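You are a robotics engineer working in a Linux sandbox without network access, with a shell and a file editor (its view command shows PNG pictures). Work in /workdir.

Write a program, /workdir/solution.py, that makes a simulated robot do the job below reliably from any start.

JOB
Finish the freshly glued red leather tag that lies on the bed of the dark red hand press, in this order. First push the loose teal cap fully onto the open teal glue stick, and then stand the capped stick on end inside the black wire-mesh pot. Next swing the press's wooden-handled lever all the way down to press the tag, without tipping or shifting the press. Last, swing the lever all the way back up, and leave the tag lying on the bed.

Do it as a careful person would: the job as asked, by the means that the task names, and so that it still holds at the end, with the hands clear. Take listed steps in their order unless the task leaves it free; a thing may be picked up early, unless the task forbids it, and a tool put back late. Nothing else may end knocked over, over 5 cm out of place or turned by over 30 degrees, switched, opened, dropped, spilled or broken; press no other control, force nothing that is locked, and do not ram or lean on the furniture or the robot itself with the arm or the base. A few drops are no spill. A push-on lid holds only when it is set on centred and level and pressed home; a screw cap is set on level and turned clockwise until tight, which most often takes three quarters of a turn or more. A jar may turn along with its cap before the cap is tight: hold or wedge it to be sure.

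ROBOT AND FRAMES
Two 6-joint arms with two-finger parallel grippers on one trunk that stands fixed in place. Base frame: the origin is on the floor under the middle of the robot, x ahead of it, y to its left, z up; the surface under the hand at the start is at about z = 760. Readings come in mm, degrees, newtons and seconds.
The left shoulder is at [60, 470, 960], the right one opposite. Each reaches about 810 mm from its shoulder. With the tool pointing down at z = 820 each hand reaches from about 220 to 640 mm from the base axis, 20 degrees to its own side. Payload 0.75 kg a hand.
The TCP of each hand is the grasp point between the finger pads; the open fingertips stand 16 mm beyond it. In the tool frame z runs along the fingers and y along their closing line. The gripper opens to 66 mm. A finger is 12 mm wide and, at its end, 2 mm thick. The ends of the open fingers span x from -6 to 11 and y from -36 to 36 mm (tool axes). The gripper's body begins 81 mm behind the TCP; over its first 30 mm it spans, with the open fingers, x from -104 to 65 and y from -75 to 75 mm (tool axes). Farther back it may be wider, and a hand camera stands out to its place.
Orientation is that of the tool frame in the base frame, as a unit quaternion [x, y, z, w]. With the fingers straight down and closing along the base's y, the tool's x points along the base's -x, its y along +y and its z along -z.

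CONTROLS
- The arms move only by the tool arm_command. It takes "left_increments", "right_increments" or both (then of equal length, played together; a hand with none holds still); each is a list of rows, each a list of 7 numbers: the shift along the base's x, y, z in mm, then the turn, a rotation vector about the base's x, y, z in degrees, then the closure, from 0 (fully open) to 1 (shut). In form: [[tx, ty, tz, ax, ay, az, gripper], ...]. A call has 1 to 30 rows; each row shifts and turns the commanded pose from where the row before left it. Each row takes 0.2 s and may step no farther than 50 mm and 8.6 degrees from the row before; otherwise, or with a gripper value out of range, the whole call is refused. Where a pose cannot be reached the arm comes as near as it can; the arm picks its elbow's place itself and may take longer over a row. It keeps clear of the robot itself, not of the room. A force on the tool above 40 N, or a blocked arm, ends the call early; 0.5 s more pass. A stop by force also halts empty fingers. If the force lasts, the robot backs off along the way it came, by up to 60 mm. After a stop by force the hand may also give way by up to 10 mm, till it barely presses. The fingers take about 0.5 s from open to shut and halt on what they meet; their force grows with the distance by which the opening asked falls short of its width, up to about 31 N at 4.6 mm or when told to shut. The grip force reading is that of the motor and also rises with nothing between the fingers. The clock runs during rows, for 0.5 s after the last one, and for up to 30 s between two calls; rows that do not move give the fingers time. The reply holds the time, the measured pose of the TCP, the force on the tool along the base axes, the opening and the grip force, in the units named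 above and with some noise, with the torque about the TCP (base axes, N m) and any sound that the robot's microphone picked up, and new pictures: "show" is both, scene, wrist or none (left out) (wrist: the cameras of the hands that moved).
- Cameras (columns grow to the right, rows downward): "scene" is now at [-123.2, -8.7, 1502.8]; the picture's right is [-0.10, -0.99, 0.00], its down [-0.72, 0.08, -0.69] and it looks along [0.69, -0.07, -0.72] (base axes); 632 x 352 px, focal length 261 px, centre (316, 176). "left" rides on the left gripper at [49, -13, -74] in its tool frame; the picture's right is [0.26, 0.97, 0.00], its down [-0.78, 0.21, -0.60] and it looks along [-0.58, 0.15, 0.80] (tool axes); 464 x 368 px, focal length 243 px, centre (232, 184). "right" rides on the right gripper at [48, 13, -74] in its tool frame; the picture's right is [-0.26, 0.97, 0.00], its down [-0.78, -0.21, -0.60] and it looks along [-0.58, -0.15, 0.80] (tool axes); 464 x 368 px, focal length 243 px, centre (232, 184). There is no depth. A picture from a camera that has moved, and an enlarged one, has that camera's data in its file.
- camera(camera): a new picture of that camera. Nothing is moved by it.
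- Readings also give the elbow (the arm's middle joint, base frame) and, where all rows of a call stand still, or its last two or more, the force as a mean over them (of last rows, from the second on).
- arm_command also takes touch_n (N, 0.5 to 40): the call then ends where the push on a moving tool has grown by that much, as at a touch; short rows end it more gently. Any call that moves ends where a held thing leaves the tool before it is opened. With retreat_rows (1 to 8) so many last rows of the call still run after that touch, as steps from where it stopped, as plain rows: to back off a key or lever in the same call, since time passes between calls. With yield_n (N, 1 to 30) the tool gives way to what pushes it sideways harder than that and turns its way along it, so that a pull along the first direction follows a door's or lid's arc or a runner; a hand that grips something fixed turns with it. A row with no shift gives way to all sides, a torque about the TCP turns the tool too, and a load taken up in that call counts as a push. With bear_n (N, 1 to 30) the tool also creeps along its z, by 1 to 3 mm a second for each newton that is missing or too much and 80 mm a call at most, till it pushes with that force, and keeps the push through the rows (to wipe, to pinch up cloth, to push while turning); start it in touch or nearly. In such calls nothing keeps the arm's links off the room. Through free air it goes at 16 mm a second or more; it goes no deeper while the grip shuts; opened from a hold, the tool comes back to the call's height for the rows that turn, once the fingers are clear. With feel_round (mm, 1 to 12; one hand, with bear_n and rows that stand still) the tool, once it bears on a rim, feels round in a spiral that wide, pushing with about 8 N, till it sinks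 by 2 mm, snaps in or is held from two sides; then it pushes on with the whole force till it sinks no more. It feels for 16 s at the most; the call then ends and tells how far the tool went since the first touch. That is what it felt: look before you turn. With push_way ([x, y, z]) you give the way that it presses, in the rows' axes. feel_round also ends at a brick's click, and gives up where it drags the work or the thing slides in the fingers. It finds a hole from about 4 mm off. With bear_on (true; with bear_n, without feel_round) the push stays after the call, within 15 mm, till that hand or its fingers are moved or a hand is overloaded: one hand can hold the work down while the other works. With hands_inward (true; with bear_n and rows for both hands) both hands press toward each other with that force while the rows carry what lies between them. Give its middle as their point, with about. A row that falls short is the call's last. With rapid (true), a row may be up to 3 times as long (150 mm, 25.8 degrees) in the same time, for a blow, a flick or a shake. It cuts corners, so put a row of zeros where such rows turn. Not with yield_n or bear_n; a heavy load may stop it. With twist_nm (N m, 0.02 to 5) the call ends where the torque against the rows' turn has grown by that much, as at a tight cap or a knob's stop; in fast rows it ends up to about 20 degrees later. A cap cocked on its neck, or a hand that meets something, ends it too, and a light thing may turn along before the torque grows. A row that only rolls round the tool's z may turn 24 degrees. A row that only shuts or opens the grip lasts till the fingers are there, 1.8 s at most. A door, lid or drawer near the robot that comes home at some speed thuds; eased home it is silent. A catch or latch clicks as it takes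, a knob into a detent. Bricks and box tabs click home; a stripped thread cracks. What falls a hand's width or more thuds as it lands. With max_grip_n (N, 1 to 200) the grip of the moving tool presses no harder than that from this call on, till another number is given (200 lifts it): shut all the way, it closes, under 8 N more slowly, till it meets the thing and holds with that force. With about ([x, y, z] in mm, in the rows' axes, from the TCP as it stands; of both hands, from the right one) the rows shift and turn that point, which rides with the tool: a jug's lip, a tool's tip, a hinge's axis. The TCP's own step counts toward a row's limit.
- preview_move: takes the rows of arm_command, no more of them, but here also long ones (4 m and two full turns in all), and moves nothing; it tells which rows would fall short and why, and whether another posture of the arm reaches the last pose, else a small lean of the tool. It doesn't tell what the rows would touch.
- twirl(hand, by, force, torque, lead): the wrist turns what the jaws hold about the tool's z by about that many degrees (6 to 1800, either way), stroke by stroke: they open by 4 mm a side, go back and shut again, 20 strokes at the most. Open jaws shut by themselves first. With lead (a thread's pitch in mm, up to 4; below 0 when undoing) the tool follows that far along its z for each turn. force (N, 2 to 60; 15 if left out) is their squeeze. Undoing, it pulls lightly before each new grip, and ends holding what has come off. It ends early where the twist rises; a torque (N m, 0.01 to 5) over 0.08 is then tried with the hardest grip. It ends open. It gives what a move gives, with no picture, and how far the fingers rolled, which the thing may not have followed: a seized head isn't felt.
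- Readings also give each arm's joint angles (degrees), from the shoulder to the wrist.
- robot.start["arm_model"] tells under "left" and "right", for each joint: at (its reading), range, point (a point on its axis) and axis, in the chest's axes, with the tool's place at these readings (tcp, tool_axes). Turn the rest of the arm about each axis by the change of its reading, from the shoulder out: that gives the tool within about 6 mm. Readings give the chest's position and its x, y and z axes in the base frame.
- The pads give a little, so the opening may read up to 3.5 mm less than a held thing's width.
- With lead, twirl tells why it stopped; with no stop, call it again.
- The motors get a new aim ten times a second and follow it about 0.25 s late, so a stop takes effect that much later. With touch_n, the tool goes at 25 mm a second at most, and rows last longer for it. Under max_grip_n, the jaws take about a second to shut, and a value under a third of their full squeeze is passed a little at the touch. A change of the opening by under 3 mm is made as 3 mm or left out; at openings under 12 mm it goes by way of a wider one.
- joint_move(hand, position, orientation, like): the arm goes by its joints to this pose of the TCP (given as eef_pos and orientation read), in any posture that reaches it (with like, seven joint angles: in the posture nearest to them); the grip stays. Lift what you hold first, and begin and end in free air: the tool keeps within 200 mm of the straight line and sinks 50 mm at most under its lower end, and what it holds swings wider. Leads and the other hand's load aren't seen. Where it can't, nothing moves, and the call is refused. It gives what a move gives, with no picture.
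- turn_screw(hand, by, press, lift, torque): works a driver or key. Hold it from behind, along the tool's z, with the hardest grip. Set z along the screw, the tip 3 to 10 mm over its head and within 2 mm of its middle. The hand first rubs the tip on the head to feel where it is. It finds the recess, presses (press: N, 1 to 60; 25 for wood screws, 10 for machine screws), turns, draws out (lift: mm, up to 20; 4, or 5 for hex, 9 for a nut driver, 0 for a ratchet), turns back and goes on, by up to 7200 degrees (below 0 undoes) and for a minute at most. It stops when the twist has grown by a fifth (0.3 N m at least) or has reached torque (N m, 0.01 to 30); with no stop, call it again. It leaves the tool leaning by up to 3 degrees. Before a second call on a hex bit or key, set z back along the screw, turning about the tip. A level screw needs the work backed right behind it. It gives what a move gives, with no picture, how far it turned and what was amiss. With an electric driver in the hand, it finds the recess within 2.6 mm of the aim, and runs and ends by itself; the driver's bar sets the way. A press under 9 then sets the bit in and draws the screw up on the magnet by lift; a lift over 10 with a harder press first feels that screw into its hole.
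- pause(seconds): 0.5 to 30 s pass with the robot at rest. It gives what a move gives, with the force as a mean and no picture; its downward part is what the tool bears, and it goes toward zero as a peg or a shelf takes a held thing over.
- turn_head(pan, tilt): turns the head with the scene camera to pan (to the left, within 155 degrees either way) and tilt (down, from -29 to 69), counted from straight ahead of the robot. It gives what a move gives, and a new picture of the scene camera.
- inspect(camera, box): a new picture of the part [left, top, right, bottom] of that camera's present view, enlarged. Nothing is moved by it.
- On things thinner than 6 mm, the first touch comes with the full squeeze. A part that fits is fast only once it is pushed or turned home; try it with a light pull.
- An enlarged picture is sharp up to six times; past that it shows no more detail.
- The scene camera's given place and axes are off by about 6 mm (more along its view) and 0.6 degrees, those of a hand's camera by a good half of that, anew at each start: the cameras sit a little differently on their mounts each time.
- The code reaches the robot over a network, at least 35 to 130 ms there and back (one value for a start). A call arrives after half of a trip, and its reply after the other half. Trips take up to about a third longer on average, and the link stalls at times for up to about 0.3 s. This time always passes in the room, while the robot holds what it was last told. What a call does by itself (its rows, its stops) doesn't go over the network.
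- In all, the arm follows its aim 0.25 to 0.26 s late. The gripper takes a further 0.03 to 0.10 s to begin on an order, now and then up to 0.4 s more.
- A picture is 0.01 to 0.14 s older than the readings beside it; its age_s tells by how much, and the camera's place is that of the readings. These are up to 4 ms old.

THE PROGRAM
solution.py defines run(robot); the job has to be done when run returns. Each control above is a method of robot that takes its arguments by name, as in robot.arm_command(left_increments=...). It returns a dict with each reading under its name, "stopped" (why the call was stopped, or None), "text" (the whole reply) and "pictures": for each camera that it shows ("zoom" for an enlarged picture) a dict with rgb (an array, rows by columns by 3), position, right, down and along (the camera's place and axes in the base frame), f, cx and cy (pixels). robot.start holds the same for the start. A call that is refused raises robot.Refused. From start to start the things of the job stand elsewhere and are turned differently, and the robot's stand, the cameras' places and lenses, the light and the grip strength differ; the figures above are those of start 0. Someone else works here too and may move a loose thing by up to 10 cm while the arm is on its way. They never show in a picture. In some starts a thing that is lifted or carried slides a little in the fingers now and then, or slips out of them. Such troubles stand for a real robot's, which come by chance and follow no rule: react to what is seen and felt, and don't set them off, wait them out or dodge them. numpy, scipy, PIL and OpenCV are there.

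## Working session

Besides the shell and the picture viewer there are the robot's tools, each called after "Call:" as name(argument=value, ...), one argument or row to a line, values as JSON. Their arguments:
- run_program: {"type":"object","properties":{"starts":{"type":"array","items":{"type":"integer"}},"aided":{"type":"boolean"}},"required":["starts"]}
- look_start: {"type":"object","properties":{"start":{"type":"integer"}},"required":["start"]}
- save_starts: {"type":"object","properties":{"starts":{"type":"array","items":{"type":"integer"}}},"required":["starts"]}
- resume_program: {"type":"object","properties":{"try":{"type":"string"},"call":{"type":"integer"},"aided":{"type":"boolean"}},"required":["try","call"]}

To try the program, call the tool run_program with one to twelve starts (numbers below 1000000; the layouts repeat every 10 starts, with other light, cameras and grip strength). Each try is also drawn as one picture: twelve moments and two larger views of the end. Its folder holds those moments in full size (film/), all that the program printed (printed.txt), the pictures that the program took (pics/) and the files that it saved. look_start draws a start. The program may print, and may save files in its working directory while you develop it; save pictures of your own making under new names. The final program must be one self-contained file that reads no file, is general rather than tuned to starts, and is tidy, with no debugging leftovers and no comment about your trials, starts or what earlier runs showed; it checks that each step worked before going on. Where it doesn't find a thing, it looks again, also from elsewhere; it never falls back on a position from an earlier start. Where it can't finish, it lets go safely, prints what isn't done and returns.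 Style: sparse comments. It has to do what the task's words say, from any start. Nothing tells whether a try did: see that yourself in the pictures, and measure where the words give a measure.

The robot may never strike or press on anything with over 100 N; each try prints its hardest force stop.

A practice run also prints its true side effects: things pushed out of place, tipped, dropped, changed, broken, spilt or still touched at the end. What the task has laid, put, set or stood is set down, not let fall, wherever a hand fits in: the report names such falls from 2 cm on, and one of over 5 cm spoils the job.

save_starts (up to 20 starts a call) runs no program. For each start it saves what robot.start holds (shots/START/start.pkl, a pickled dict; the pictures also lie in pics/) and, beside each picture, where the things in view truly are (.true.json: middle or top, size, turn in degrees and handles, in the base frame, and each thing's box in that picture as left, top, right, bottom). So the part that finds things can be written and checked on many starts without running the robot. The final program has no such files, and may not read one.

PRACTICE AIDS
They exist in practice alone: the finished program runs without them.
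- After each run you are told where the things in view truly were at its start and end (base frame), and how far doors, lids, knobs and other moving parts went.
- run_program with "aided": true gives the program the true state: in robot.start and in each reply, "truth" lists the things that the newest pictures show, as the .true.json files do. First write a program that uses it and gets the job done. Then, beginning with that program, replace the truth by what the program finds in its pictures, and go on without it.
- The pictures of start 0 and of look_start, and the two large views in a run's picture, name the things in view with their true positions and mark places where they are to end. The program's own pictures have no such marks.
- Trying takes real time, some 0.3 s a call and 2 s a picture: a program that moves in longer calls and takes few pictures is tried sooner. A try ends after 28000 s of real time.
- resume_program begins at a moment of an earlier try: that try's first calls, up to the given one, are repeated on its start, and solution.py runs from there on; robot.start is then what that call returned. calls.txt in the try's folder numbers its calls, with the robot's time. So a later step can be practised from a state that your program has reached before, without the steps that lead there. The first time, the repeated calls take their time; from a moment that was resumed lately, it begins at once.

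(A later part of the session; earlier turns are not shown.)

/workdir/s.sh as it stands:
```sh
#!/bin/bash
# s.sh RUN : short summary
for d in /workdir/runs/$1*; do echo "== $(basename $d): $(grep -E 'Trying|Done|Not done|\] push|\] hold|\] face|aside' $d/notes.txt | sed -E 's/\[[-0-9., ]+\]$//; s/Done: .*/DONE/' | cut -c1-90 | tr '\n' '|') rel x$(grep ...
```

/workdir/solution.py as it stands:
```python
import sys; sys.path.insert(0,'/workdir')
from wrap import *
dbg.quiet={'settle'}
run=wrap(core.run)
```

Call:
run_program(
  starts=[53,54,55,56,57,61],
  aided=true,
)

```text
start 53: the program ran to its end; ended at 188 s after 148 calls; force stops 0; side effects: none; picture: runs/032_start53/film.png
truly, at the start (base frame, mm): glue stick middle [465.0, -86.0, 797.0], turned 156.0 degrees; tool pot middle [589.0, -89.0, 809.0], turned -29.0 degrees; press lever middle [491.0, 100.0, 902.0], turned to -48.0 degrees (shut -48.0, open 1.0); red leather blank middle [498.0, 100.0, 791.0], turned -90.0 degrees; embossing press middle [467.0, 100.0, 792.0], turned -90.0 degrees; glue cap middle [430.0, -150.0, 770.0], turned -90.0 degrees
truly, at the end (base frame, mm): glue stick middle [605.0, -78.0, 801.0], turned 150.0 degrees; tool pot middle [589.0, -89.0, 809.0], turned -29.0 degrees; press lever middle [491.0, 100.0, 902.0], turned to -48.0 degrees (shut -48.0, open 1.0); microfibre cloth middle [387.0, 483.0, 763.0], its own corners [[265.0, 609.0, 763.0], [260.0, 370.0, 764.0], [502.0, 363.0, 763.0], [506.0, 601.0, 763.0]], 100% lying open; eyelet pot lid middle [549.0, -411.0, 788.0], turned -90.0 degrees; purple gem jar middle [542.0, -247.0, 782.0], turned -90.0 degrees; gold star snap box middle [557.0, -355.0, 773.0], turned -91.0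 degrees; red leather blank middle [498.0, 100.0, 791.0], turned -90.0 degrees
truly, parts that move: press lever turns from -48 (shut) to 1 (open) degrees: -48 at the start, -48 to 0.3 on the way, -48 at the end; teal setter grip slides from 0 (shut) to 40 (open) mm: -0 at the start, -0 to -0 on the way, -0 at the end; red setter grip slides from 0 (shut) to 40 (open) mm: -0 at the start, -0 to -0 on the way, -0 at the end; organiser lid turns from 0 (shut) to 144 (open) degrees: 144.1 at the start, 144.1 to 144.1 on the way, 144.1 at the end

start 54: the program ran to its end; ended at 188 s after 152 calls; force stops 0; side effects: none; picture: runs/032_start54/film.png
truly, at the start (base frame, mm): glue stick middle [372.0, -107.0, 797.0], turned -122.0 degrees; tool pot middle [509.0, -94.0, 809.0], turned 0.0 degrees; press lever middle [491.0, 50.0, 902.0], turned to -48.0 degrees (shut -48.0, open 1.0); glue cap middle [430.0, -200.0, 770.0], turned -90.0 degrees; torn envelope middle [547.0, -240.0, 782.0], turned -90.0 degrees; purple gem jar middle [542.0, -297.0, 782.0], turned -90.0 degrees; red leather blank middle [498.0, 50.0, 791.0], turned -90.0 degrees; embossing press middle [467.0, 50.0, 792.0], turned -90.0 degrees; brad box middle [549.0, -238.0, 767.0], turned -90.0 degrees; topaz gem jar middle [562.0, -297.0, 782.0], turned -90.0 degrees; amber gem jar middle [582.0, -297.0, 782.0], turned -90.0 degrees; ribbon slide middle [557.0, -352.0, 763.0], turned -90.0 degrees; mauve gem jar middle [602.0, -297.0, 782.0], turned -90.0 degrees; gold star snap box middle [557.0, -405.0, 773.0], turned -91.0 degrees; bead organiser middle [601.0, -350.0, 787.0], turned -90.0 degrees; rose gem jar middle [622.0, -297.0, 782.0], turned -90.0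 degrees
truly, at the end (base frame, mm): glue stick middle [519.0, -87.0, 801.0], turned -131.0 degrees; tool pot middle [509.0, -94.0, 809.0], turned 0.0 degrees; press lever middle [491.0, 50.0, 902.0], turned to -48.0 degrees (shut -48.0, open 1.0); microfibre cloth middle [387.0, 433.0, 763.0], its own corners [[265.0, 559.0, 763.0], [260.0, 320.0, 764.0], [502.0, 313.0, 763.0], [506.0, 552.0, 763.0]], 100% lying open; purple gem jar middle [542.0, -297.0, 782.0], turned -90.0 degrees; glue cap middle [519.0, -87.0, 833.0], turned -86.0 degrees; torn envelope middle [547.0, -240.0, 782.0], turned -90.0 degrees; topaz gem jar middle [562.0, -297.0, 782.0], turned -90.0 degrees; gold star snap box middle [557.0, -405.0, 773.0], turned -91.0 degrees; ribbon slide middle [557.0, -352.0, 763.0], turned -90.0 degrees
truly, parts that move: press lever turns from -48 (shut) to 1 (open) degrees: -48 at the start, -48 to 0.3 on the way, -48 at the end; teal setter grip slides from 0 (shut) to 40 (open) mm: -0 at the start, -0 to -0 on the way, -0 at the end; organiser lid turns from 0 (shut) to 144 (open) degrees: 144.1 at the start, 144.1 to 144.1 on the way, 144.1 at the end; red setter grip slides from 0 (shut) to 40 (open) mm: -0 at the start, -0 to -0 on the way, -0 at the end

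start 55: the program ran to its end; ended at 201 s after 163 calls; force stops 0; side effects: none; picture: runs/032_start55/film.png
truly, at the start (base frame, mm): glue stick middle [356.0, 16.0, 797.0], turned -97.0 degrees; tool pot middle [534.0, 11.0, 809.0], turned 151.0 degrees; press lever middle [541.0, 150.0, 902.0], turned to -48.0 degrees (shut -48.0, open 1.0); glue cap middle [480.0, -100.0, 770.0], turned -90.0 degrees; red leather blank middle [548.0, 150.0, 791.0], turned -90.0 degrees; embossing press middle [517.0, 150.0, 792.0], turned -90.0 degrees; torn envelope middle [597.0, -140.0, 782.0], turned -90.0 degrees
truly, at the end (base frame, mm): glue stick middle [550.0, -2.0, 801.0], turned -83.0 degrees; tool pot middle [534.0, 11.0, 809.0], turned 151.0 degrees; press lever middle [541.0, 150.0, 902.0], turned to -48.0 degrees (shut -48.0, open 1.0); microfibre cloth middle [437.0, 533.0, 763.0], its own corners [[315.0, 659.0, 763.0], [310.0, 420.0, 764.0], [552.0, 413.0, 763.0], [556.0, 651.0, 763.0]], 100% lying open
truly, parts that move: press lever turns from -48 (shut) to 1 (open) degrees: -48 at the start, -48 to 0.3 on the way, -48 at the end; teal setter grip slides from 0 (shut) to 40 (open) mm: -0 at the start, -0 to -0 on the way, -0 at the end; red setter grip slides from 0 (shut) to 40 (open) mm: -0 at the start, -0 to -0 on the way, -0 at the end

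start 56: the program ran to its end; ended at 183 s after 156 calls; force stops 0; side effects: none; picture: runs/032_start56/film.png
truly, at the start (base frame, mm): glue stick middle [354.0, 52.0, 797.0], turned 40.0 degrees; tool pot middle [507.0, 0.0, 809.0], turned 11.0 degrees; press lever middle [491.0, 150.0, 902.0], turned to -48.0 degrees (shut -48.0, open 1.0); glue cap middle [430.0, -100.0, 770.0], turned -90.0 degrees; red leather blank middle [498.0, 150.0, 791.0], turned -90.0 degrees; embossing press middle [467.0, 150.0, 792.0], turned -90.0 degrees; torn envelope middle [547.0, -140.0, 782.0], turned -90.0 degrees; purple gem jar middle [542.0, -197.0, 782.0], turned -90.0 degrees
truly, at the end (base frame, mm): glue stick middle [519.0, -14.0, 801.0], turned 50.0 degrees; tool pot middle [507.0, 0.0, 809.0], turned 11.0 degrees; press lever middle [491.0, 150.0, 902.0], turned to -48.0 degrees (shut -48.0, open 1.0); microfibre cloth middle [387.0, 533.0, 763.0], its own corners [[265.0, 659.0, 763.0], [260.0, 420.0, 764.0], [502.0, 413.0, 763.0], [506.0, 652.0, 763.0]], 100% lying open; red leather blank middle [498.0, 150.0, 791.0], turned -90.0 degrees; embossing press middle [467.0, 150.0, 792.0], turned -90.0 degrees; gold star snap box middle [557.0, -305.0, 773.0], turned -91.0 degrees
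truly, parts that move: press lever turns from -48 (shut) to 1 (open) degrees: -48 at the start, -48 to 0.3 on the way, -48 at the end; red setter grip slides from 0 (shut) to 40 (open) mm: -0 at the start, -0 to -0 on the way, -0 at the end; teal setter grip slides from 0 (shut) to 40 (open) mm: -0 at the start, -0 to -0 on the way, -0 at the end; organiser lid turns from 0 (shut) to 144 (open) degrees: 144.1 at the start, 144.1 to 144.1 on the way, 144.1 at the end

start 57: the program ran to its end; ended at 200 s after 155 calls; force stops 0; side effects: none; picture: runs/032_start57/film.png
truly, at the start (base frame, mm): glue stick middle [309.0, -57.0, 797.0], turned -66.0 degrees; tool pot middle [649.0, 154.0, 809.0], turned -123.0 degrees; press lever middle [491.0, 200.0, 902.0], turned to -48.0 degrees (shut -48.0, open 1.0); red leather blank middle [498.0, 200.0, 791.0], turned -90.0 degrees; embossing press middle [467.0, 200.0, 792.0], turned -90.0 degrees; glue cap middle [430.0, -50.0, 770.0], turned -90.0 degrees; torn envelope middle [547.0, -90.0, 782.0], turned -90.0 degrees; purple gem jar middle [542.0, -147.0, 782.0], turned -90.0 degrees; topaz gem jar middle [562.0, -147.0, 782.0], turned -90.0 degrees; gilding wax lid middle [600.0, 430.0, 778.0], turned -90.0 degrees
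truly, at the end (base frame, mm): glue stick middle [669.0, 145.0, 801.0], turned -29.0 degrees; tool pot middle [649.0, 154.0, 809.0], turned -123.0 degrees; press lever middle [491.0, 200.0, 902.0], turned to -48.0 degrees (shut -48.0, open 1.0); red leather blank middle [498.0, 200.0, 791.0], turned -90.0 degrees; embossing press middle [467.0, 200.0, 792.0], turned -90.0 degrees; microfibre cloth middle [387.0, 583.0, 763.0], its own corners [[265.0, 709.0, 763.0], [260.0, 470.0, 764.0], [502.0, 463.0, 763.0], [506.0, 701.0, 763.0]], 100% lying open; gold star snap box middle [557.0, -255.0, 773.0], turned -91.0 degrees
truly, parts that move: press lever turns from -48 (shut) to 1 (open) degrees: -48 at the start, -48 to 0.3 on the way, -48 at the end; red setter grip slides from 0 (shut) to 40 (open) mm: -0 at the start, -0 to -0 on the way, -0 at the end; teal setter grip slides from 0 (shut) to 40 (open) mm: -0 at the start, -0 to -0 on the way, -0 at the end

start 61: the program ran to its end; ended at 183 s after 147 calls; force stops 0; side effects: none; picture: runs/032_start61/film.png
truly, at the start (base frame, mm): glue stick middle [336.0, -11.0, 797.0], turned -54.0 degrees; tool pot middle [524.0, -69.0, 809.0], turned -160.0 degrees; press lever middle [491.0, 100.0, 902.0], turned to -48.0 degrees (shut -48.0, open 1.0); glue cap middle [430.0, -150.0, 770.0], turned -90.0 degrees; red leather blank middle [498.0, 100.0, 791.0], turned -90.0 degrees; embossing press middle [467.0, 100.0, 792.0], turned -90.0 degrees; torn envelope middle [547.0, -190.0, 782.0], turned -90.0 degrees; purple gem jar middle [542.0, -247.0, 782.0], turned -90.0 degrees
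truly, at the end (base frame, mm): glue stick middle [533.0, -61.0, 801.0], turned -70.0 degrees; tool pot middle [524.0, -69.0, 809.0], turned -160.0 degrees; press lever middle [491.0, 100.0, 902.0], turned to -48.0 degrees (shut -48.0, open 1.0); microfibre cloth middle [387.0, 483.0, 763.0], its own corners [[265.0, 609.0, 763.0], [260.0, 370.0, 764.0], [502.0, 363.0, 763.0], [506.0, 601.0, 763.0]], 100% lying open; eyelet pot lid middle [549.0, -411.0, 788.0], turned -90.0 degrees; purple gem jar middle [542.0, -247.0, 782.0], turned -90.0 degrees; gold star snap box middle [557.0, -355.0, 773.0], turned -91.0 degrees; ribbon slide middle [557.0, -302.0, 763.0], turned -90.0 degrees; topaz gem jar middle [562.0, -247.0, 782.0], turned -90.0 degrees; torn envelope middle [547.0, -190.0, 782.0], turned -90.0 degrees
truly, parts that move: press lever turns from -48 (shut) to 1 (open) degrees: -48 at the start, -48 to 0.3 on the way, -48 at the end; organiser lid turns from 0 (shut) to 144 (open) degrees: 144.1 at the start, 144.1 to 144.1 on the way, 144.1 at the end; red setter grip slides from 0 (shut) to 40 (open) mm: -0 at the start, -0 to -0 on the way, -0 at the end
```

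```bash
cd /workdir && ls && wc -l src/*.py && cat build.py && ./s.sh 032 | head -120
```

```text
__pycache__
build.py
bundle.py
core.py
dev.py
dims.py
ed.py
final.py
fing.py
fing2.py
lev0.py
lv.sh
mont.py
n.sh
old
pic.py
pics
rep.py
res.py
runs
s.sh
shots
solution.py
src
start0
t_cap.py
t_grasp.py
t_lever.py
tl.py
truth.py
v
vis0.py
wrap.py
  241 src/a_base.py
  305 src/b_see.py
  278 src/c_arm.py
   99 src/d_plan.py
  494 src/e_job.py
 1417 total
import glob,re,sys
src=''.join(open(f).read() for f in sorted(glob.glob('/workdir/src/*.py')))
open('/workdir/core.py','w').write(src)
final=re.sub(r'def note\(\*args\):\n    pass\n\n\n','',src)
final=re.sub(r'(?m)^ *note\(.*\)\n','',final)
assert 'note(' not in final
compile(final,'final','exec')
open('/workdir/final.py','w').write(final)
if sys.argv[1:]==['final']: open('/workdir/solution.py','w').write(final)
if sys.argv[1:]==['dev']: open('/workdir/solution.py','w').write("import sys; sys.path.insert(0,'/workdir')\nfrom wrap import *\ndbg.quiet={'settle'}\nrun=wrap(core.run)\n")
print(len(final.splitlines()),'lines')
== 032_start53: [8] hold right 12 |[26] face 1 72.56 88.22 0.17|[44] push 12 ['snap']|[54] hold right 35 |DONE| rel x4
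== 032_start54: [8] hold right 12 |[26] face 1 60.31 76.98 0.2|[50] push 12 ['snap']|[60] hold right 18 |DONE| rel x6
== 032_start55: [8] hold right 12 |[35] face 1 53.07 61.13 0.12|[64] push 12 ['snap']|[74] hold left 35 |DONE| rel x7
== 032_start56: [8] hold right 12 |[27] face 1 49.71 59.56 0.15|[63] push 12 ['snap']|[73] hold left 30 |DONE| rel x10
== 032_start57: [8] hold right 12 |[26] face 1 58.19 77.06 0.23|[50] push 12 []|[55] push 14 ['snap']|[65] hold left 35 |DONE| rel x7
== 032_start61: [8] hold right 12 |[26] face 1 37.95 48.47 0.2|[46] push 12 ['snap']|[56] hold right 24 |DONE| rel x4
```

```bash
cd /workdir && cat src/a_base.py src/b_see.py
```

```text
"""Cap the glue stick, stand it in the mesh pot, then work the press lever down and up."""
import cv2
import numpy as np
from scipy.optimize import least_squares
from scipy.spatial.transform import Rotation

UP = np.array([0.0, 0.0, 1.0])
TABLE = 760.0
JOINTS = [0, 1, 3, 4, 5, 6]
DEAD_BAND = np.radians([0.12, 1.0, 0.35, 0.3, 0.3, 0.4])
REACH = 592.0
OPENING = 66.0
TIP = np.array([3.6, 0.0, 16.0])
MOUNT = np.array([48.3, 12.6, -73.7])
FINGER = np.array([[14.7, 47.5, -15.0], [8.7, 32.8, 16.0], [-1.4, 32.75, 16.0], [-17.2, 36.9, -30.0]])
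FINGER_HULLS = [np.array([[9.5, 0, 17], [9.5, 2, 17], [-1.4, 0, 17], [19, 0, -30], [19, 21, -30], [-22, 0, -45], [-22, 30, -45]]),
                np.array([[20, 3, -30], [20, 22, -30], [26, 4, -38], [26, 30, -38], [26, 36, -50], [-22, 4, -50], [-22, 36, -50]])]

RADIUS = 10.0
CAP_HEIGHT = 20.4
LABEL = (13.3, 57.1)
STICK_HEIGHT = 74.0
SEAT = 59.2
POT_RADIUS, POT_HEIGHT, POT_FLOOR = 40.0, 98.0, 4.0

PIVOT = np.array([0.0, 0.0, 50.0])
LEVER_UP = 48.0
HANDLE = ((133.0, 23.0), (190.0, 32.0))
HANDLE_RADIUS = 12.2
GROOVE = np.array([8.7, 0.0, 16.0])
GROOVE_GAP = 14.0
PUSH = (158.0, 37.5)


class Trouble(Exception):
    """A step did not work out."""


def note(*args):
    pass


# ---------------------------------------------------------------- geometry

def unit(v):
    return v / np.maximum(np.linalg.norm(v, axis=-1, keepdims=True), 1e-12)


def norm(v):
    return float(np.linalg.norm(v))


def turn(vector):
    return Rotation.from_rotvec(vector).as_matrix()


def turn_of(matrix):
    return Rotation.from_matrix(matrix).as_rotvec()


def angle(a, b):
    return float(np.degrees(np.arccos(np.clip(unit(a) @ unit(b), -1, 1))))


def swing(a, b):
    """The shortest turn that takes direction a to direction b."""
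    return turn(unit(np.cross(a, b)) * np.radians(angle(a, b)))


def level(heading):
    return np.array([np.cos(np.radians(heading)), np.sin(np.radians(heading)), 0.0])


def heading_of(v):
    return float(np.degrees(np.arctan2(v[1], v[0])))


def attitude(heading, tilt):
    """Tool frame with the fingers pointing down, leaning by tilt toward heading."""
    return turn(UP * np.radians(heading)) @ turn([0, -np.radians(tilt), 0]) @ np.diag([-1.0, 1.0, -1.0])


# ---------------------------------------------------------------- pictures

class View:
    """A picture with its camera."""

    def __init__(self, picture):
        self.rgb = picture['rgb']
        self.at = np.array(picture['position'], float)
        self.axes = np.array([picture['right'], picture['down'], picture['along']], float).T
        self.f = float(picture['f'])
        self.centre = np.array([picture['cx'], picture['cy']], float)
        self.size = np.array(self.rgb.shape[1::-1])
        self.cache = {}
        self.hidden = np.zeros(self.rgb.shape[:2], np.uint8)

    def project(self, points):
        c = (points - self.at) @ self.axes
        return self.centre + self.f * c[..., :2] / np.maximum(c[..., 2:], 1.0)

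    def ray(self, pixels):
        u = (np.asarray(pixels, float) - self.centre) / self.f
        return unit(np.concatenate([u, np.ones(u.shape[:-1] + (1,))], -1) @ self.axes.T)

    def on_level(self, pixels, z):
        d = self.ray(pixels)
        return self.at + d * (z - self.at[2]) / np.minimum(d[..., 2:], -1e-3)

    def scale(self, point):
        return self.f / max((point - self.at) @ self.axes[:, 2], 1.0)

    def inside(self, pixels, margin=3):
        return np.all((pixels > margin) & (pixels < self.size - margin), -1)

    def hide(self, points):
        """Leave out what lies behind the hull of these points."""
        pixels = np.clip(self.project(points), -8000, 8000).astype(np.int32)
        cv2.fillConvexPoly(self.hidden, cv2.convexHull(pixels), 1)

    def visible(self, pixels):
        u = np.clip(pixels, 0, self.size - 1).astype(int)
        return self.inside(pixels) & (self.hidden[u[..., 1], u[..., 0]] == 0)

    def channel(self, name):
        if name not in self.cache:
            r, g, b = np.moveaxis(self.rgb.astype(np.float32), -1, 0)
            self.cache[name] = {'teal': lambda: (g + b) / 2 - r,
                                'pale': lambda: r.copy(),
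                                'shade': lambda: g.copy(),
                                'light': lambda: g.copy(),
                                'red': lambda: 70 * np.log((r + 15) / (g + 15)),
                                'wood': lambda: 100 * np.log((g + 15) / (b + 15)),
                                'dark': lambda: -80 * np.log(r + g + b + 40)}[name]()
        return self.cache[name]

    def sample(self, name, pixels):
        u = (pixels - 0.5).astype(np.float32)
        flat = u.reshape(-1, u.shape[-2], 2)
        values = cv2.remap(self.channel(name), flat[..., 0], flat[..., 1], cv2.INTER_LINEAR,
                           borderMode=cv2.BORDER_REPLICATE)
        return values.reshape(u.shape[:-1])

    def edges(self, name, pixels, normals, reach):
        """Along each normal, the place and height of the channel's steepest fall."""
        steps = np.arange(-reach - 1, reach + 1.01, 0.5)
        along = normals[:, ::-1] * [-1, 1]
        line = pixels[:, None] + steps[:, None] * normals[:, None]
        profile = np.mean([self.sample(name, line + k * along[:, None]) for k in range(-2, 3)], 0)
        fall = cv2.GaussianBlur(profile[:, :-4] - profile[:, 4:], (7, 1), 1.2)
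        if name == 'shade':
            fall = np.abs(fall) * 3
        i = np.clip(fall.argmax(1), 1, fall.shape[1] - 2)
        a, b, c = (fall[np.arange(len(i)), i + k] for k in (-1, 0, 1))
        shift = steps[2 + i] + 0.5 * np.clip(0.5 * (a - c) / np.minimum(a - 2 * b + c, -1e-6), -1, 1)
        return pixels + shift[:, None] * normals, b * self.visible(pixels)


def fit_outline(view, outline, start, reaches, prior):
    """Fit outline(x) -> (pixels, normals, channels) to the picture's edges.

    Returns x and, for each outline point, whether an edge lies on it."""
    x = np.array(start, float)
    for reach in reaches:
        pixels, normals, names = outline(x)
        found, height = np.zeros_like(pixels), np.zeros(len(pixels))
        for name in set(names):
            k = names == name
            found[k], height[k] = view.edges(name, pixels[k], normals[k], reach)
        seen = height > 6

        def misfit(step):
            return np.r_[seen * np.sum((outline(x + step)[0] - found) * normals, 1), prior(x + step)]

        result = least_squares(misfit, np.zeros(len(x)), loss='cauchy', f_scale=max(reach / 6, 0.4), max_nfev=15)
        x = x + result.x
    return x, seen & (np.abs(result.fun[:len(seen)]) < 1.2)


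def round_outline(view, parts, base, axis):
    """Outline points of a turned body.

    A part is (kind, radius, height, extent, count, channel, middle): both 'side' lines from height to
    extent, or that share of the 'near' or 'far' arc at height; an 'end' is whichever arc is in outline."""
    to_camera = view.at - base
    above = to_camera @ axis
    e1 = to_camera - above * axis
    distance = norm(e1)
    e1 = unit(e1)
    e2 = np.cross(axis, e1)
    rows, names = [], []
    for kind, r, h, extent, n, name, middle in parts:
        limb = np.arccos(min(r / max(distance, 1e-6), 0.999))
        if kind == 'end':
            kind = 'far' if (above - h) * (h - middle) > 0 else 'near'
        if kind == 'side':
            heights, around = np.tile(np.linspace(h, extent, n // 2), 2), np.repeat([limb, -limb], n // 2)
        elif kind == 'near':
            heights, around = np.full(n, h), np.linspace(-extent, extent, n) * limb
        else:
            heights, around = np.full(n, h), np.pi + np.linspace(-extent, extent, n) * (np.pi - limb)
        rows.append(np.c_[np.full(n, r), heights, around, np.full(n, kind == 'side'), np.full(n, (kind == 'near') * np.sign(h - middle))])
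        names += [name] * n
    r, h, around, side, up = np.vstack(rows).T[:, :, None]
    radial = np.cos(around) * e1 + np.sin(around) * e2
    points = base + h * axis + r * radial
    tangents = side * axis + (1 - side) * np.cross(axis, radial)
    pixels = view.project(points)
    normals = unit(view.project(points + 0.05 * tangents) - pixels)[:, ::-1] * [1, -1]
    outward = view.project(points + np.where(up, up * axis, radial)) - pixels
    normals *= np.sign(np.sum(normals * outward, 1))[:, None]
    return pixels, normals, np.array(names)


class Body:
    """The pose of a turned body: the middle of its foot and its axis."""

    def __init__(self, base, axis, score=0.0):
        self.base, self.axis, self.score = np.array(base, float), unit(np.array(axis, float)), score
        self.shares = []

    def point(self, height):
        return self.base + height * self.axis

    def upright(self):
        return angle(self.axis, UP) < 12

    def reversed(self, height):
        return Body(self.point(height), -self.axis, self.score)

    def hull(self, radius, height):
        e = unit(np.cross(self.axis, [0.31, 0.83, 0.47]))
        ring = radius * turn(np.outer(np.arange(16) * np.pi / 8, self.axis)) @ e
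        return np.vstack([self.base + ring, self.point(height) + ring])

    def moved(self, x, pivot):
        e = unit(np.cross(self.axis, [0.31, 0.83, 0.47]))
        axis = unit(self.axis + (x[3] * e + x[4] * np.cross(self.axis, e)) / 50)
        return Body(self.point(pivot) + x[:3] - pivot * axis, axis)


def merits(view, outline, ways, shifts, across):
    """How well outline(shift) lies on the picture's edges, for each of the shifts along the ways."""
    pixels, normals, names = outline(np.zeros(3))
    trials = pixels + np.tensordot(shifts, [outline(way)[0] - pixels for way in ways], 1)
    total = np.zeros(len(shifts))
    for name in set(names) - {'shade'}:
        at, step = trials[:, names == name], across * normals[names == name]
        total += (np.clip(view.sample(name, at - step) - view.sample(name, at + step), -15, 25) * view.visible(at)).sum(1)
    return total / len(pixels)


def search(view, outline, middle, span):
    """The shift of up to span mm that lays the outline best on edges."""
    step = max(span / 12, 0.8)
    ticks = np.arange(-span, span + 0.01, step)
    ways = np.array([*view.axes.T[:2], unit(middle - view.at)])
    shifts = np.stack(np.meshgrid(ticks, ticks, span * np.linspace(-1, 1, 7)), -1).reshape(-1, 3)
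    merit = merits(view, outline, ways, shifts, max(1.2 * step * view.scale(middle), 1.5))
    return shifts[(merit - np.abs(shifts).sum(1) / (10 * span)).argmax()] @ ways


def scan(view, outline, places):
    """The best place on the table round each of the places, with its merit."""
    ticks = np.arange(-30, 30.1, 3.0)
    shifts = np.stack(np.meshgrid(ticks, ticks), -1).reshape(-1, 2)
    for place in places:
        merit = merits(view, lambda shift: outline(place + shift), np.eye(3)[:2], shifts, max(3 * view.scale(place), 1.5))
        yield merit.max(), place + np.r_[shifts[merit.argmax()], 0]


def table_places(view):
    places = np.array([[x, y, TABLE] for x in range(220, 840, 60) for y in range(-600, 601, 60)])
    return places[view.inside(view.project(places), -10)]


def share(hit, visible):
    return float(hit.sum() / max(visible.sum(), 0.3 * len(hit)))


def fit_body(view, parts, guess, span, hold_axis=0.02, hold_place=0.0):
    """Fit a turned body that lies within span mm of the guess."""
    pivot = parts[0][6]
    scale = view.scale(guess.point(pivot))

    def outline(x):
        body = guess.moved(np.r_[x, 0, 0], pivot)
        return round_outline(view, parts, body.base, body.axis)

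    x = np.r_[search(view, outline, guess.point(pivot), span), 0, 0]
    for reaches, hold in (((max(2 * scale, 4), max(scale, 3)), max(hold_axis, 0.5)), ((3, 2), hold_axis)):
        x, hit = fit_outline(view, outline, x, reaches, lambda x: np.r_[x[:3] * hold_place, x[3:] * hold])
    body = guess.moved(x, pivot)
    visible = view.visible(outline(x)[0])
    body.score = share(hit, visible)
    cuts = np.cumsum([part[4] for part in parts])[:-1]
    body.shares = [share(*part) for part in zip(np.split(hit, cuts), np.split(visible, cuts))]
    note('fit', view, outline(x)[0][visible], hit[visible])
    return body


def fit_freely(view, parts, guess, span):
    """Like fit_body; while the fit is poor, guesses that lean to and from the camera are tried too."""
    best = fit_body(view, parts, guess, span)
    across, middle = unit(np.cross(guess.axis, view.at - guess.base)), parts[0][6]
    for lean in (3.5, -3.5, 7, -7):
        if best.score < 0.8:
            axis = turn(across * np.radians(lean)) @ guess.axis
            best = max(best, fit_body(view, parts, Body(guess.point(middle) - middle * axis, axis), span), key=lambda b: b.score)
    return best


# ---------------------------------------------------------------- the things

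class Shape:
    """A teal thing: its height, the height to grip it at, its edges, and the bounds of its teal patch."""

    def __init__(self, name, height, grip, parts, teal):
        self.name, self.height, self.grip, self.parts, self.teal = name, height, grip, parts, teal
        heights = [part[2] for part in teal]
        self.middle = (min(heights) + max(heights)) / 2


def seated(parts):
    return [(kind, r, h + SEAT, extent + SEAT * (kind == 'side'), n, name, 35) for kind, r, h, extent, n, name, _ in parts]


SHELL = [('side', RADIUS, 1.5, CAP_HEIGHT - 2.5, 24, 'teal', 10), ('end', 9.4, CAP_HEIGHT, 0.7, 18, 'teal', 10),
         ('end', RADIUS, 0, 0.9, 18, 'teal', 10)]
CROWN = [('near', 9.35, CAP_HEIGHT, 0.9, 18, 'shade', 10)]
BAND = [('side', RADIUS, LABEL[0] + 1.5, LABEL[1] - 3, 40, 'teal', 35),
        ('near', RADIUS, LABEL[0], 0.85, 14, 'teal', 35), ('near', RADIUS, LABEL[1], 0.85, 14, 'teal', 35)]
KNOB = [('end', 9.5, 0.3, 0.8, 8, 'pale', 35)]
GLUE = [('side', 7.5, 69, 72, 6, 'pale', 60), ('end', 6.5, 73.6, 0.6, 10, 'pale', 60)]
POT = [('side', 39, 12, 86, 20, 'dark', 50), ('far', POT_RADIUS, 97, 1.0, 40, 'dark', 97), ('near', 39.5, 1, 0.9, 16, 'dark', 50)]

CAP = Shape('cap', CAP_HEIGHT, 6.5, SHELL + CROWN, SHELL)
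OPEN = Shape('open stick', STICK_HEIGHT, 50.0, BAND + KNOB + GLUE,
             [('side', RADIUS, 15, 45, 8, 'teal', 35), BAND[1], ('near', RADIUS, LABEL[1], 0.65, 6, 'teal', 35)])
CAPPED = Shape('capped stick', SEAT + CAP_HEIGHT, 72.0, BAND + KNOB + seated(SHELL[:2] + CROWN), BAND[:2] + seated(SHELL[:2]))
SHAPES = (CAP, OPEN, CAPPED)
WAYS = np.array([level(a)[:2] for a in range(0, 360, 15)])


def teal_blobs(view, scale):
    """Outlines of the teal patches that could be the cap or the stick, at about this many pixels a mm."""
    grey = np.median(view.rgb[::4, ::4].reshape(-1, 3), 0) + 1.0
    balanced = cv2.GaussianBlur(view.rgb, (0, 0), 0.8) * np.clip(grey[1] / grey, 0.8, 1.25)
    r, g, b = np.moveaxis(balanced, -1, 0)
    mask = (g - r > 0.24 * g) & (g - r > 10) & (b - r > 0.45 * (g - r)) & (b - r < 1.3 * (g - r)) & (view.hidden == 0)
    mask = mask.astype(np.uint8)
    for operation, radius in ((cv2.MORPH_CLOSE, 2.0), (cv2.MORPH_OPEN, 1.3)):
        size = 2 * int(radius * scale + 0.5) + 1
        mask = cv2.morphologyEx(mask, operation, cv2.getStructuringElement(cv2.MORPH_ELLIPSE, (size, size)))
    contours, _ = cv2.findContours(mask, cv2.RETR_EXTERNAL, cv2.CHAIN_APPROX_NONE)
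    return [c[:, 0] + 0.5 for c in contours if 90 < cv2.contourArea(c) / scale ** 2 < 4000 and view.inside(c[:, 0], 1).all()]


def blob_middle(blob):
    return (blob.min(0) + blob.max(0)) / 2


def blob_misfit(view, shape, body, blob):
    """By how many mm the body's teal outline and the patch differ in each direction."""
    pixels = round_outline(view, shape.teal, body.base, body.axis)[0]
    return ((pixels @ WAYS.T).max(0) - (blob @ WAYS.T).max(0) - 0.5) / view.scale(body.point(shape.middle))


def fit_blob(view, shape, blob, guess):
    """Bring a body's outline round a patch; gives the body and the mean misfit."""
    middle = view.at + view.ray(blob_middle(blob)) * norm(guess.point(shape.middle) - view.at)
    guess = Body(middle - shape.middle * guess.axis, guess.axis)
    result = least_squares(lambda x: np.r_[blob_misfit(view, shape, guess.moved(x, shape.middle), blob), x[3:] * 0.3, x[:3] * 0.01],
                           np.zeros(5), loss='soft_l1', f_scale=0.5, max_nfev=15)
    return guess.moved(result.x, shape.middle), float(np.abs(result.fun[:len(WAYS)]).mean())


def postures(view, shape, blob):
    """The ways in which the shape, standing or lying on the table, would give this patch."""
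    found = []
    for axis in [UP] + [level(a) for a in range(0, 360, 10)]:
        z = TABLE + (shape.middle if axis is UP else RADIUS)
        middle = view.on_level(blob_middle(blob), z)
        pixels = round_outline(view, shape.teal, middle - shape.middle * axis, axis)[0]
        body = Body(2 * middle - view.on_level(blob_middle(pixels), z) - shape.middle * axis, axis)
        found.append((float(np.abs(blob_misfit(view, shape, body, blob)).mean()), body))
    lying = min(found[1:], key=lambda f: f[0])
    turned = min((f for f in found[1:] if f[1].axis @ lying[1].axis < -0.8), key=lambda f: f[0])
    return [f for f in (found[0], lying, turned) if f[0] < 2.5]


def identify(view, blob):
    """The merit, shape and pose of the thing on the table that best explains a patch."""
    options = [(0.0, None, None)]
    for shape in SHAPES:
        for misfit, guess in postures(view, shape, blob):
            body = fit_body(view, shape.parts, guess, 3, 1.0, 0.2)
            body.base, body.axis = guess.base, UP if guess.upright() else unit(body.axis * [1, 1, 0])
            options.append((body.score - misfit / 8 + 0.1 * body.axis[2], shape, body))
    note('identify', [(shape.name, round(float(merit), 2), int(body.axis[2])) for merit, shape, body in options[1:]])
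    return max(options, key=lambda option: option[0])


def teal_things(view, enlarge):
    """What each likely teal patch within the arms' reach is, judged from an enlarged picture of it."""
    found = []
    for blob in teal_blobs(view, view.scale(view.on_level(view.centre, TABLE))):
        place = view.on_level(blob_middle(blob), TABLE + 25)
        if place[0] < 720 and abs(place[1]) < 520 and any(postures(view, shape, blob) for shape in SHAPES):
            close = enlarge(place, 60)
            blobs = teal_blobs(close, close.scale(place))
            if blobs:
                found.append(identify(close, min(blobs, key=lambda blob: norm(blob_middle(blob) - close.project(place)))))
    return found


def likeliest(things, *shapes):
    """The shape and pose of the best find of one of these shapes."""
    finds = [thing for thing in things if thing[1] in shapes and thing[0] > 0.6]
    return max(finds, key=lambda thing: thing[0], default=(0, None, None))[1:]


def right_way_round(view, cap):
    """The cap's pose, turned end for end if the end in sight proves to be the other one: the crown is evenly lit."""
    crown = (view.at - cap.point(CAP_HEIGHT / 2)) @ cap.axis > 0
    face = np.array([cap.hull(radius, CAP_HEIGHT)[16 * crown:][:16] for radius in np.linspace(1, 7.5, 8)])
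    shades = view.sample('shade', view.project(face))
    low, high = np.percentile(shades, (10, 90))
    note('face', int(crown), float(low), float(high), float((high - low) / (high + 5)))
    return cap.reversed(CAP_HEIGHT) if (high - low > 0.25 * (high + 5)) == crown else cap


def find_pot(view):
    _, base = max(scan(view, lambda base: round_outline(view, POT, base, UP), table_places(view)), key=lambda f: f[0])
    pot = fit_body(view, POT, Body(base, UP), 4, 3.0, 0.2)
    note('pot', pot.base, np.array(pot.shares))
    return Body(view.on_level(view.project(pot.point(50)), TABLE + 50) - 50 * UP, UP) if pot.score > 0.6 else None


def stick_in(view, pot):
    """The capped stick as a find if it stands in the pot, whose rim and mesh break its teal patch up."""
    _, base = next(scan(view, lambda base: round_outline(view, CAPPED.parts, base, pot.axis), [pot.point(POT_FLOOR)]))
    stick = fit_body(view, CAPPED.parts, Body(base, pot.axis), 3, 0.5, 0.2)
    note('in pot', stick.base, stick.score, np.array(stick.shares))
    return [(1.0, CAPPED, Body(stick.base, UP))] if stick.score > 0.48 and stick.upright() else []


class Press:
    """The press's frame (on the table under the pivot, x from the handle to the pivot) and its lever's rise."""

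    def __init__(self, origin, axes, rise=LEVER_UP):
        self.origin, self.axes, self.rise = np.array(origin, float), axes, rise
        self.score = self.tag = self.handle = 0.0

    def point(self, local):
        return self.origin + np.asarray(local, float) @ self.axes.T

    def on_lever(self, out, up, rise=None):
        return self.point(PIVOT + turn([0, np.radians(self.rise if rise is None else rise), 0]) @ [-out, 0, up])

    def moved(self, x):
        middle = np.array([-60, 0, 40.0])
        axes = self.axes @ turn(x[3:6] / 100)
        return Press(self.point(middle + x[:3]) - axes @ middle, axes, self.rise + x[6] / 3)


# Edges of the press's left half: start, end, outward, half height, rounding, count, channel. The tag's comes first.
PRESS_EDGES = [((-86, 18, 31), (-28, 18, 31), (0, -1, 0), -1, 0, 6, 'light'),
               ((-85, 42.1, 28.5), (-19, 42.1, 28.5), (0, 1, 0), 1.5, 0, 12, 'light'),
               ((-88, 22, 28.5), (-88, 39, 28.5), (-1, 0, 0), 1.5, 0, 6, 'light'),
               ((-15.6, 27, 28.5), (-15.6, 39, 28.5), (1, 0, 0), 1.5, 0, 5, 'light'),
               ((-182, 41, 7.2), (-105, 41, 7.2), (0, 1, 0), 2.2, 5, 12, 'red'),
               ((-185, 4, 7.2), (-185, 39, 7.2), (-1, 0, 0), 2.2, 5, 5, 'red'),
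               ((19, 32, 7.2), (19, 40, 7.2), (1, 0, 0), 2.2, 5, 3, 'red'),
               ((-171, 28.3, 14.5), (-153, 28.3, 14.5), (0, 1, 0), 0, 0, 4, 'wood'),
               ((-173.2, 3, 14.5), (-173.2, 25, 14.5), (-1, 0, 0), 0, 0, 4, 'wood'),
               ((-150.5, 3, 14.5), (-150.5, 25, 14.5), (1, 0, 0), 0, 0, 4, 'wood')]
TAG_POINTS, DOME_POINTS = 12, 16


def press_outline(view, press):
    points, planes, names = [], [], []

    def add(start, end, outward, half, rounding, count, name):
        plane = unit(np.cross(end - start, start - view.at))
        plane *= np.sign(plane @ outward)
        points.append(np.linspace(start, end, count) + rounding * plane + half * np.sign(plane[2]) * UP)
        planes.append(np.tile(plane, (count, 1)))
        names.extend([name] * count)

    for start, end, outward, *rest in PRESS_EDGES:
        for mirror in np.array([[1, 1, 1], [1, -1, 1]]):
            add(press.point(start * mirror), press.point(end * mirror), press.axes @ (outward * mirror), *rest)
    foot, tip = (press.on_lever(*place) for place in HANDLE)
    axis, sight = unit(tip - foot), tip - view.at
    across = unit(np.cross(axis, sight))
    for k in (1, -1):
        add(foot + 5 * axis, tip - 3 * axis, k * across, 0, HANDLE_RADIUS, 10, 'wood')
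    around = np.radians(np.linspace(-85, 85, DOME_POINTS))[:, None]
    plane = unit(np.cos(around) * unit(np.cross(sight, across)) + np.sin(around) * across - HANDLE_RADIUS * sight / (sight @ sight))
    dome = plane @ (HANDLE_RADIUS ** 2 * np.eye(3) + (8 ** 2 - HANDLE_RADIUS ** 2) * np.outer(axis, axis))
    points.append(tip + dome / np.sqrt(np.sum(dome * plane, 1))[:, None])
    planes.append(plane)
    names.extend(['wood'] * DOME_POINTS)
    return view.project(np.vstack(points)), unit((np.vstack(planes) @ view.axes)[:, :2]), np.array(names)


def fit_press(view, guess, span, hold_lever=100.0, hold_level=0.05):
    def outline(x):
        return press_outline(view, guess.moved(np.r_[x, 0, 0, 0, 0]))

    middle = guess.point([-60, 0, 40])
    shift = search(view, lambda shift: outline(shift @ guess.axes), middle, span)
    hold = np.array([0.02, 0.02, 0.02, hold_level, hold_level, 0.05, hold_lever])
    x, hit = fit_outline(view, outline, np.r_[shift @ guess.axes, 0, 0, 0, 0], (14, 8, 5, 3, 2), lambda x: x * hold)
    press = guess.moved(x)
    visible = view.visible(outline(x)[0])
    press.score, press.tag, press.handle = share(hit, visible), hit[:TAG_POINTS].mean(), hit[-DOME_POINTS:].mean()
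    note('fit', view, outline(x)[0][visible], hit[visible])
    note('press', press.origin, np.degrees(turn_of(press.axes)), press.rise, press.score, press.tag, press.handle)
    return press


def search_press(view):
    size = int(50 * view.scale(view.on_level(view.centre, TABLE)))
    redness = cv2.blur(np.clip(view.channel('red'), 0, 50), (size, size))
    places = table_places(view)
    u = np.clip(view.project(places), 0, view.size - 1).astype(int)
    places = places[np.argsort(-redness[u[:, 1], u[:, 0]])[:8]]
    options = []
    for yaw in range(-180, 180, 10):
        axes = turn(UP * np.radians(yaw))
        for merit, middle in scan(view, lambda middle: press_outline(view, Press(middle + 100 * axes[:, 0], axes)), places):
            options.append((merit, Press(middle + 100 * axes[:, 0], axes)))
    return max(options, key=lambda option: option[0])[1]


def find_press(view, last):
    press = last and fit_press(view, last, 6, 0.3, 1.0)
    if not press or press.score < 0.7:
        press = fit_press(view, search_press(view), 6, 0.3, 1.0)
    press.origin = view.on_level(view.project(press.origin), TABLE)
    press.axes = swing(press.axes[:, 2], UP) @ press.axes
    return press if press.score > 0.55 else None
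```

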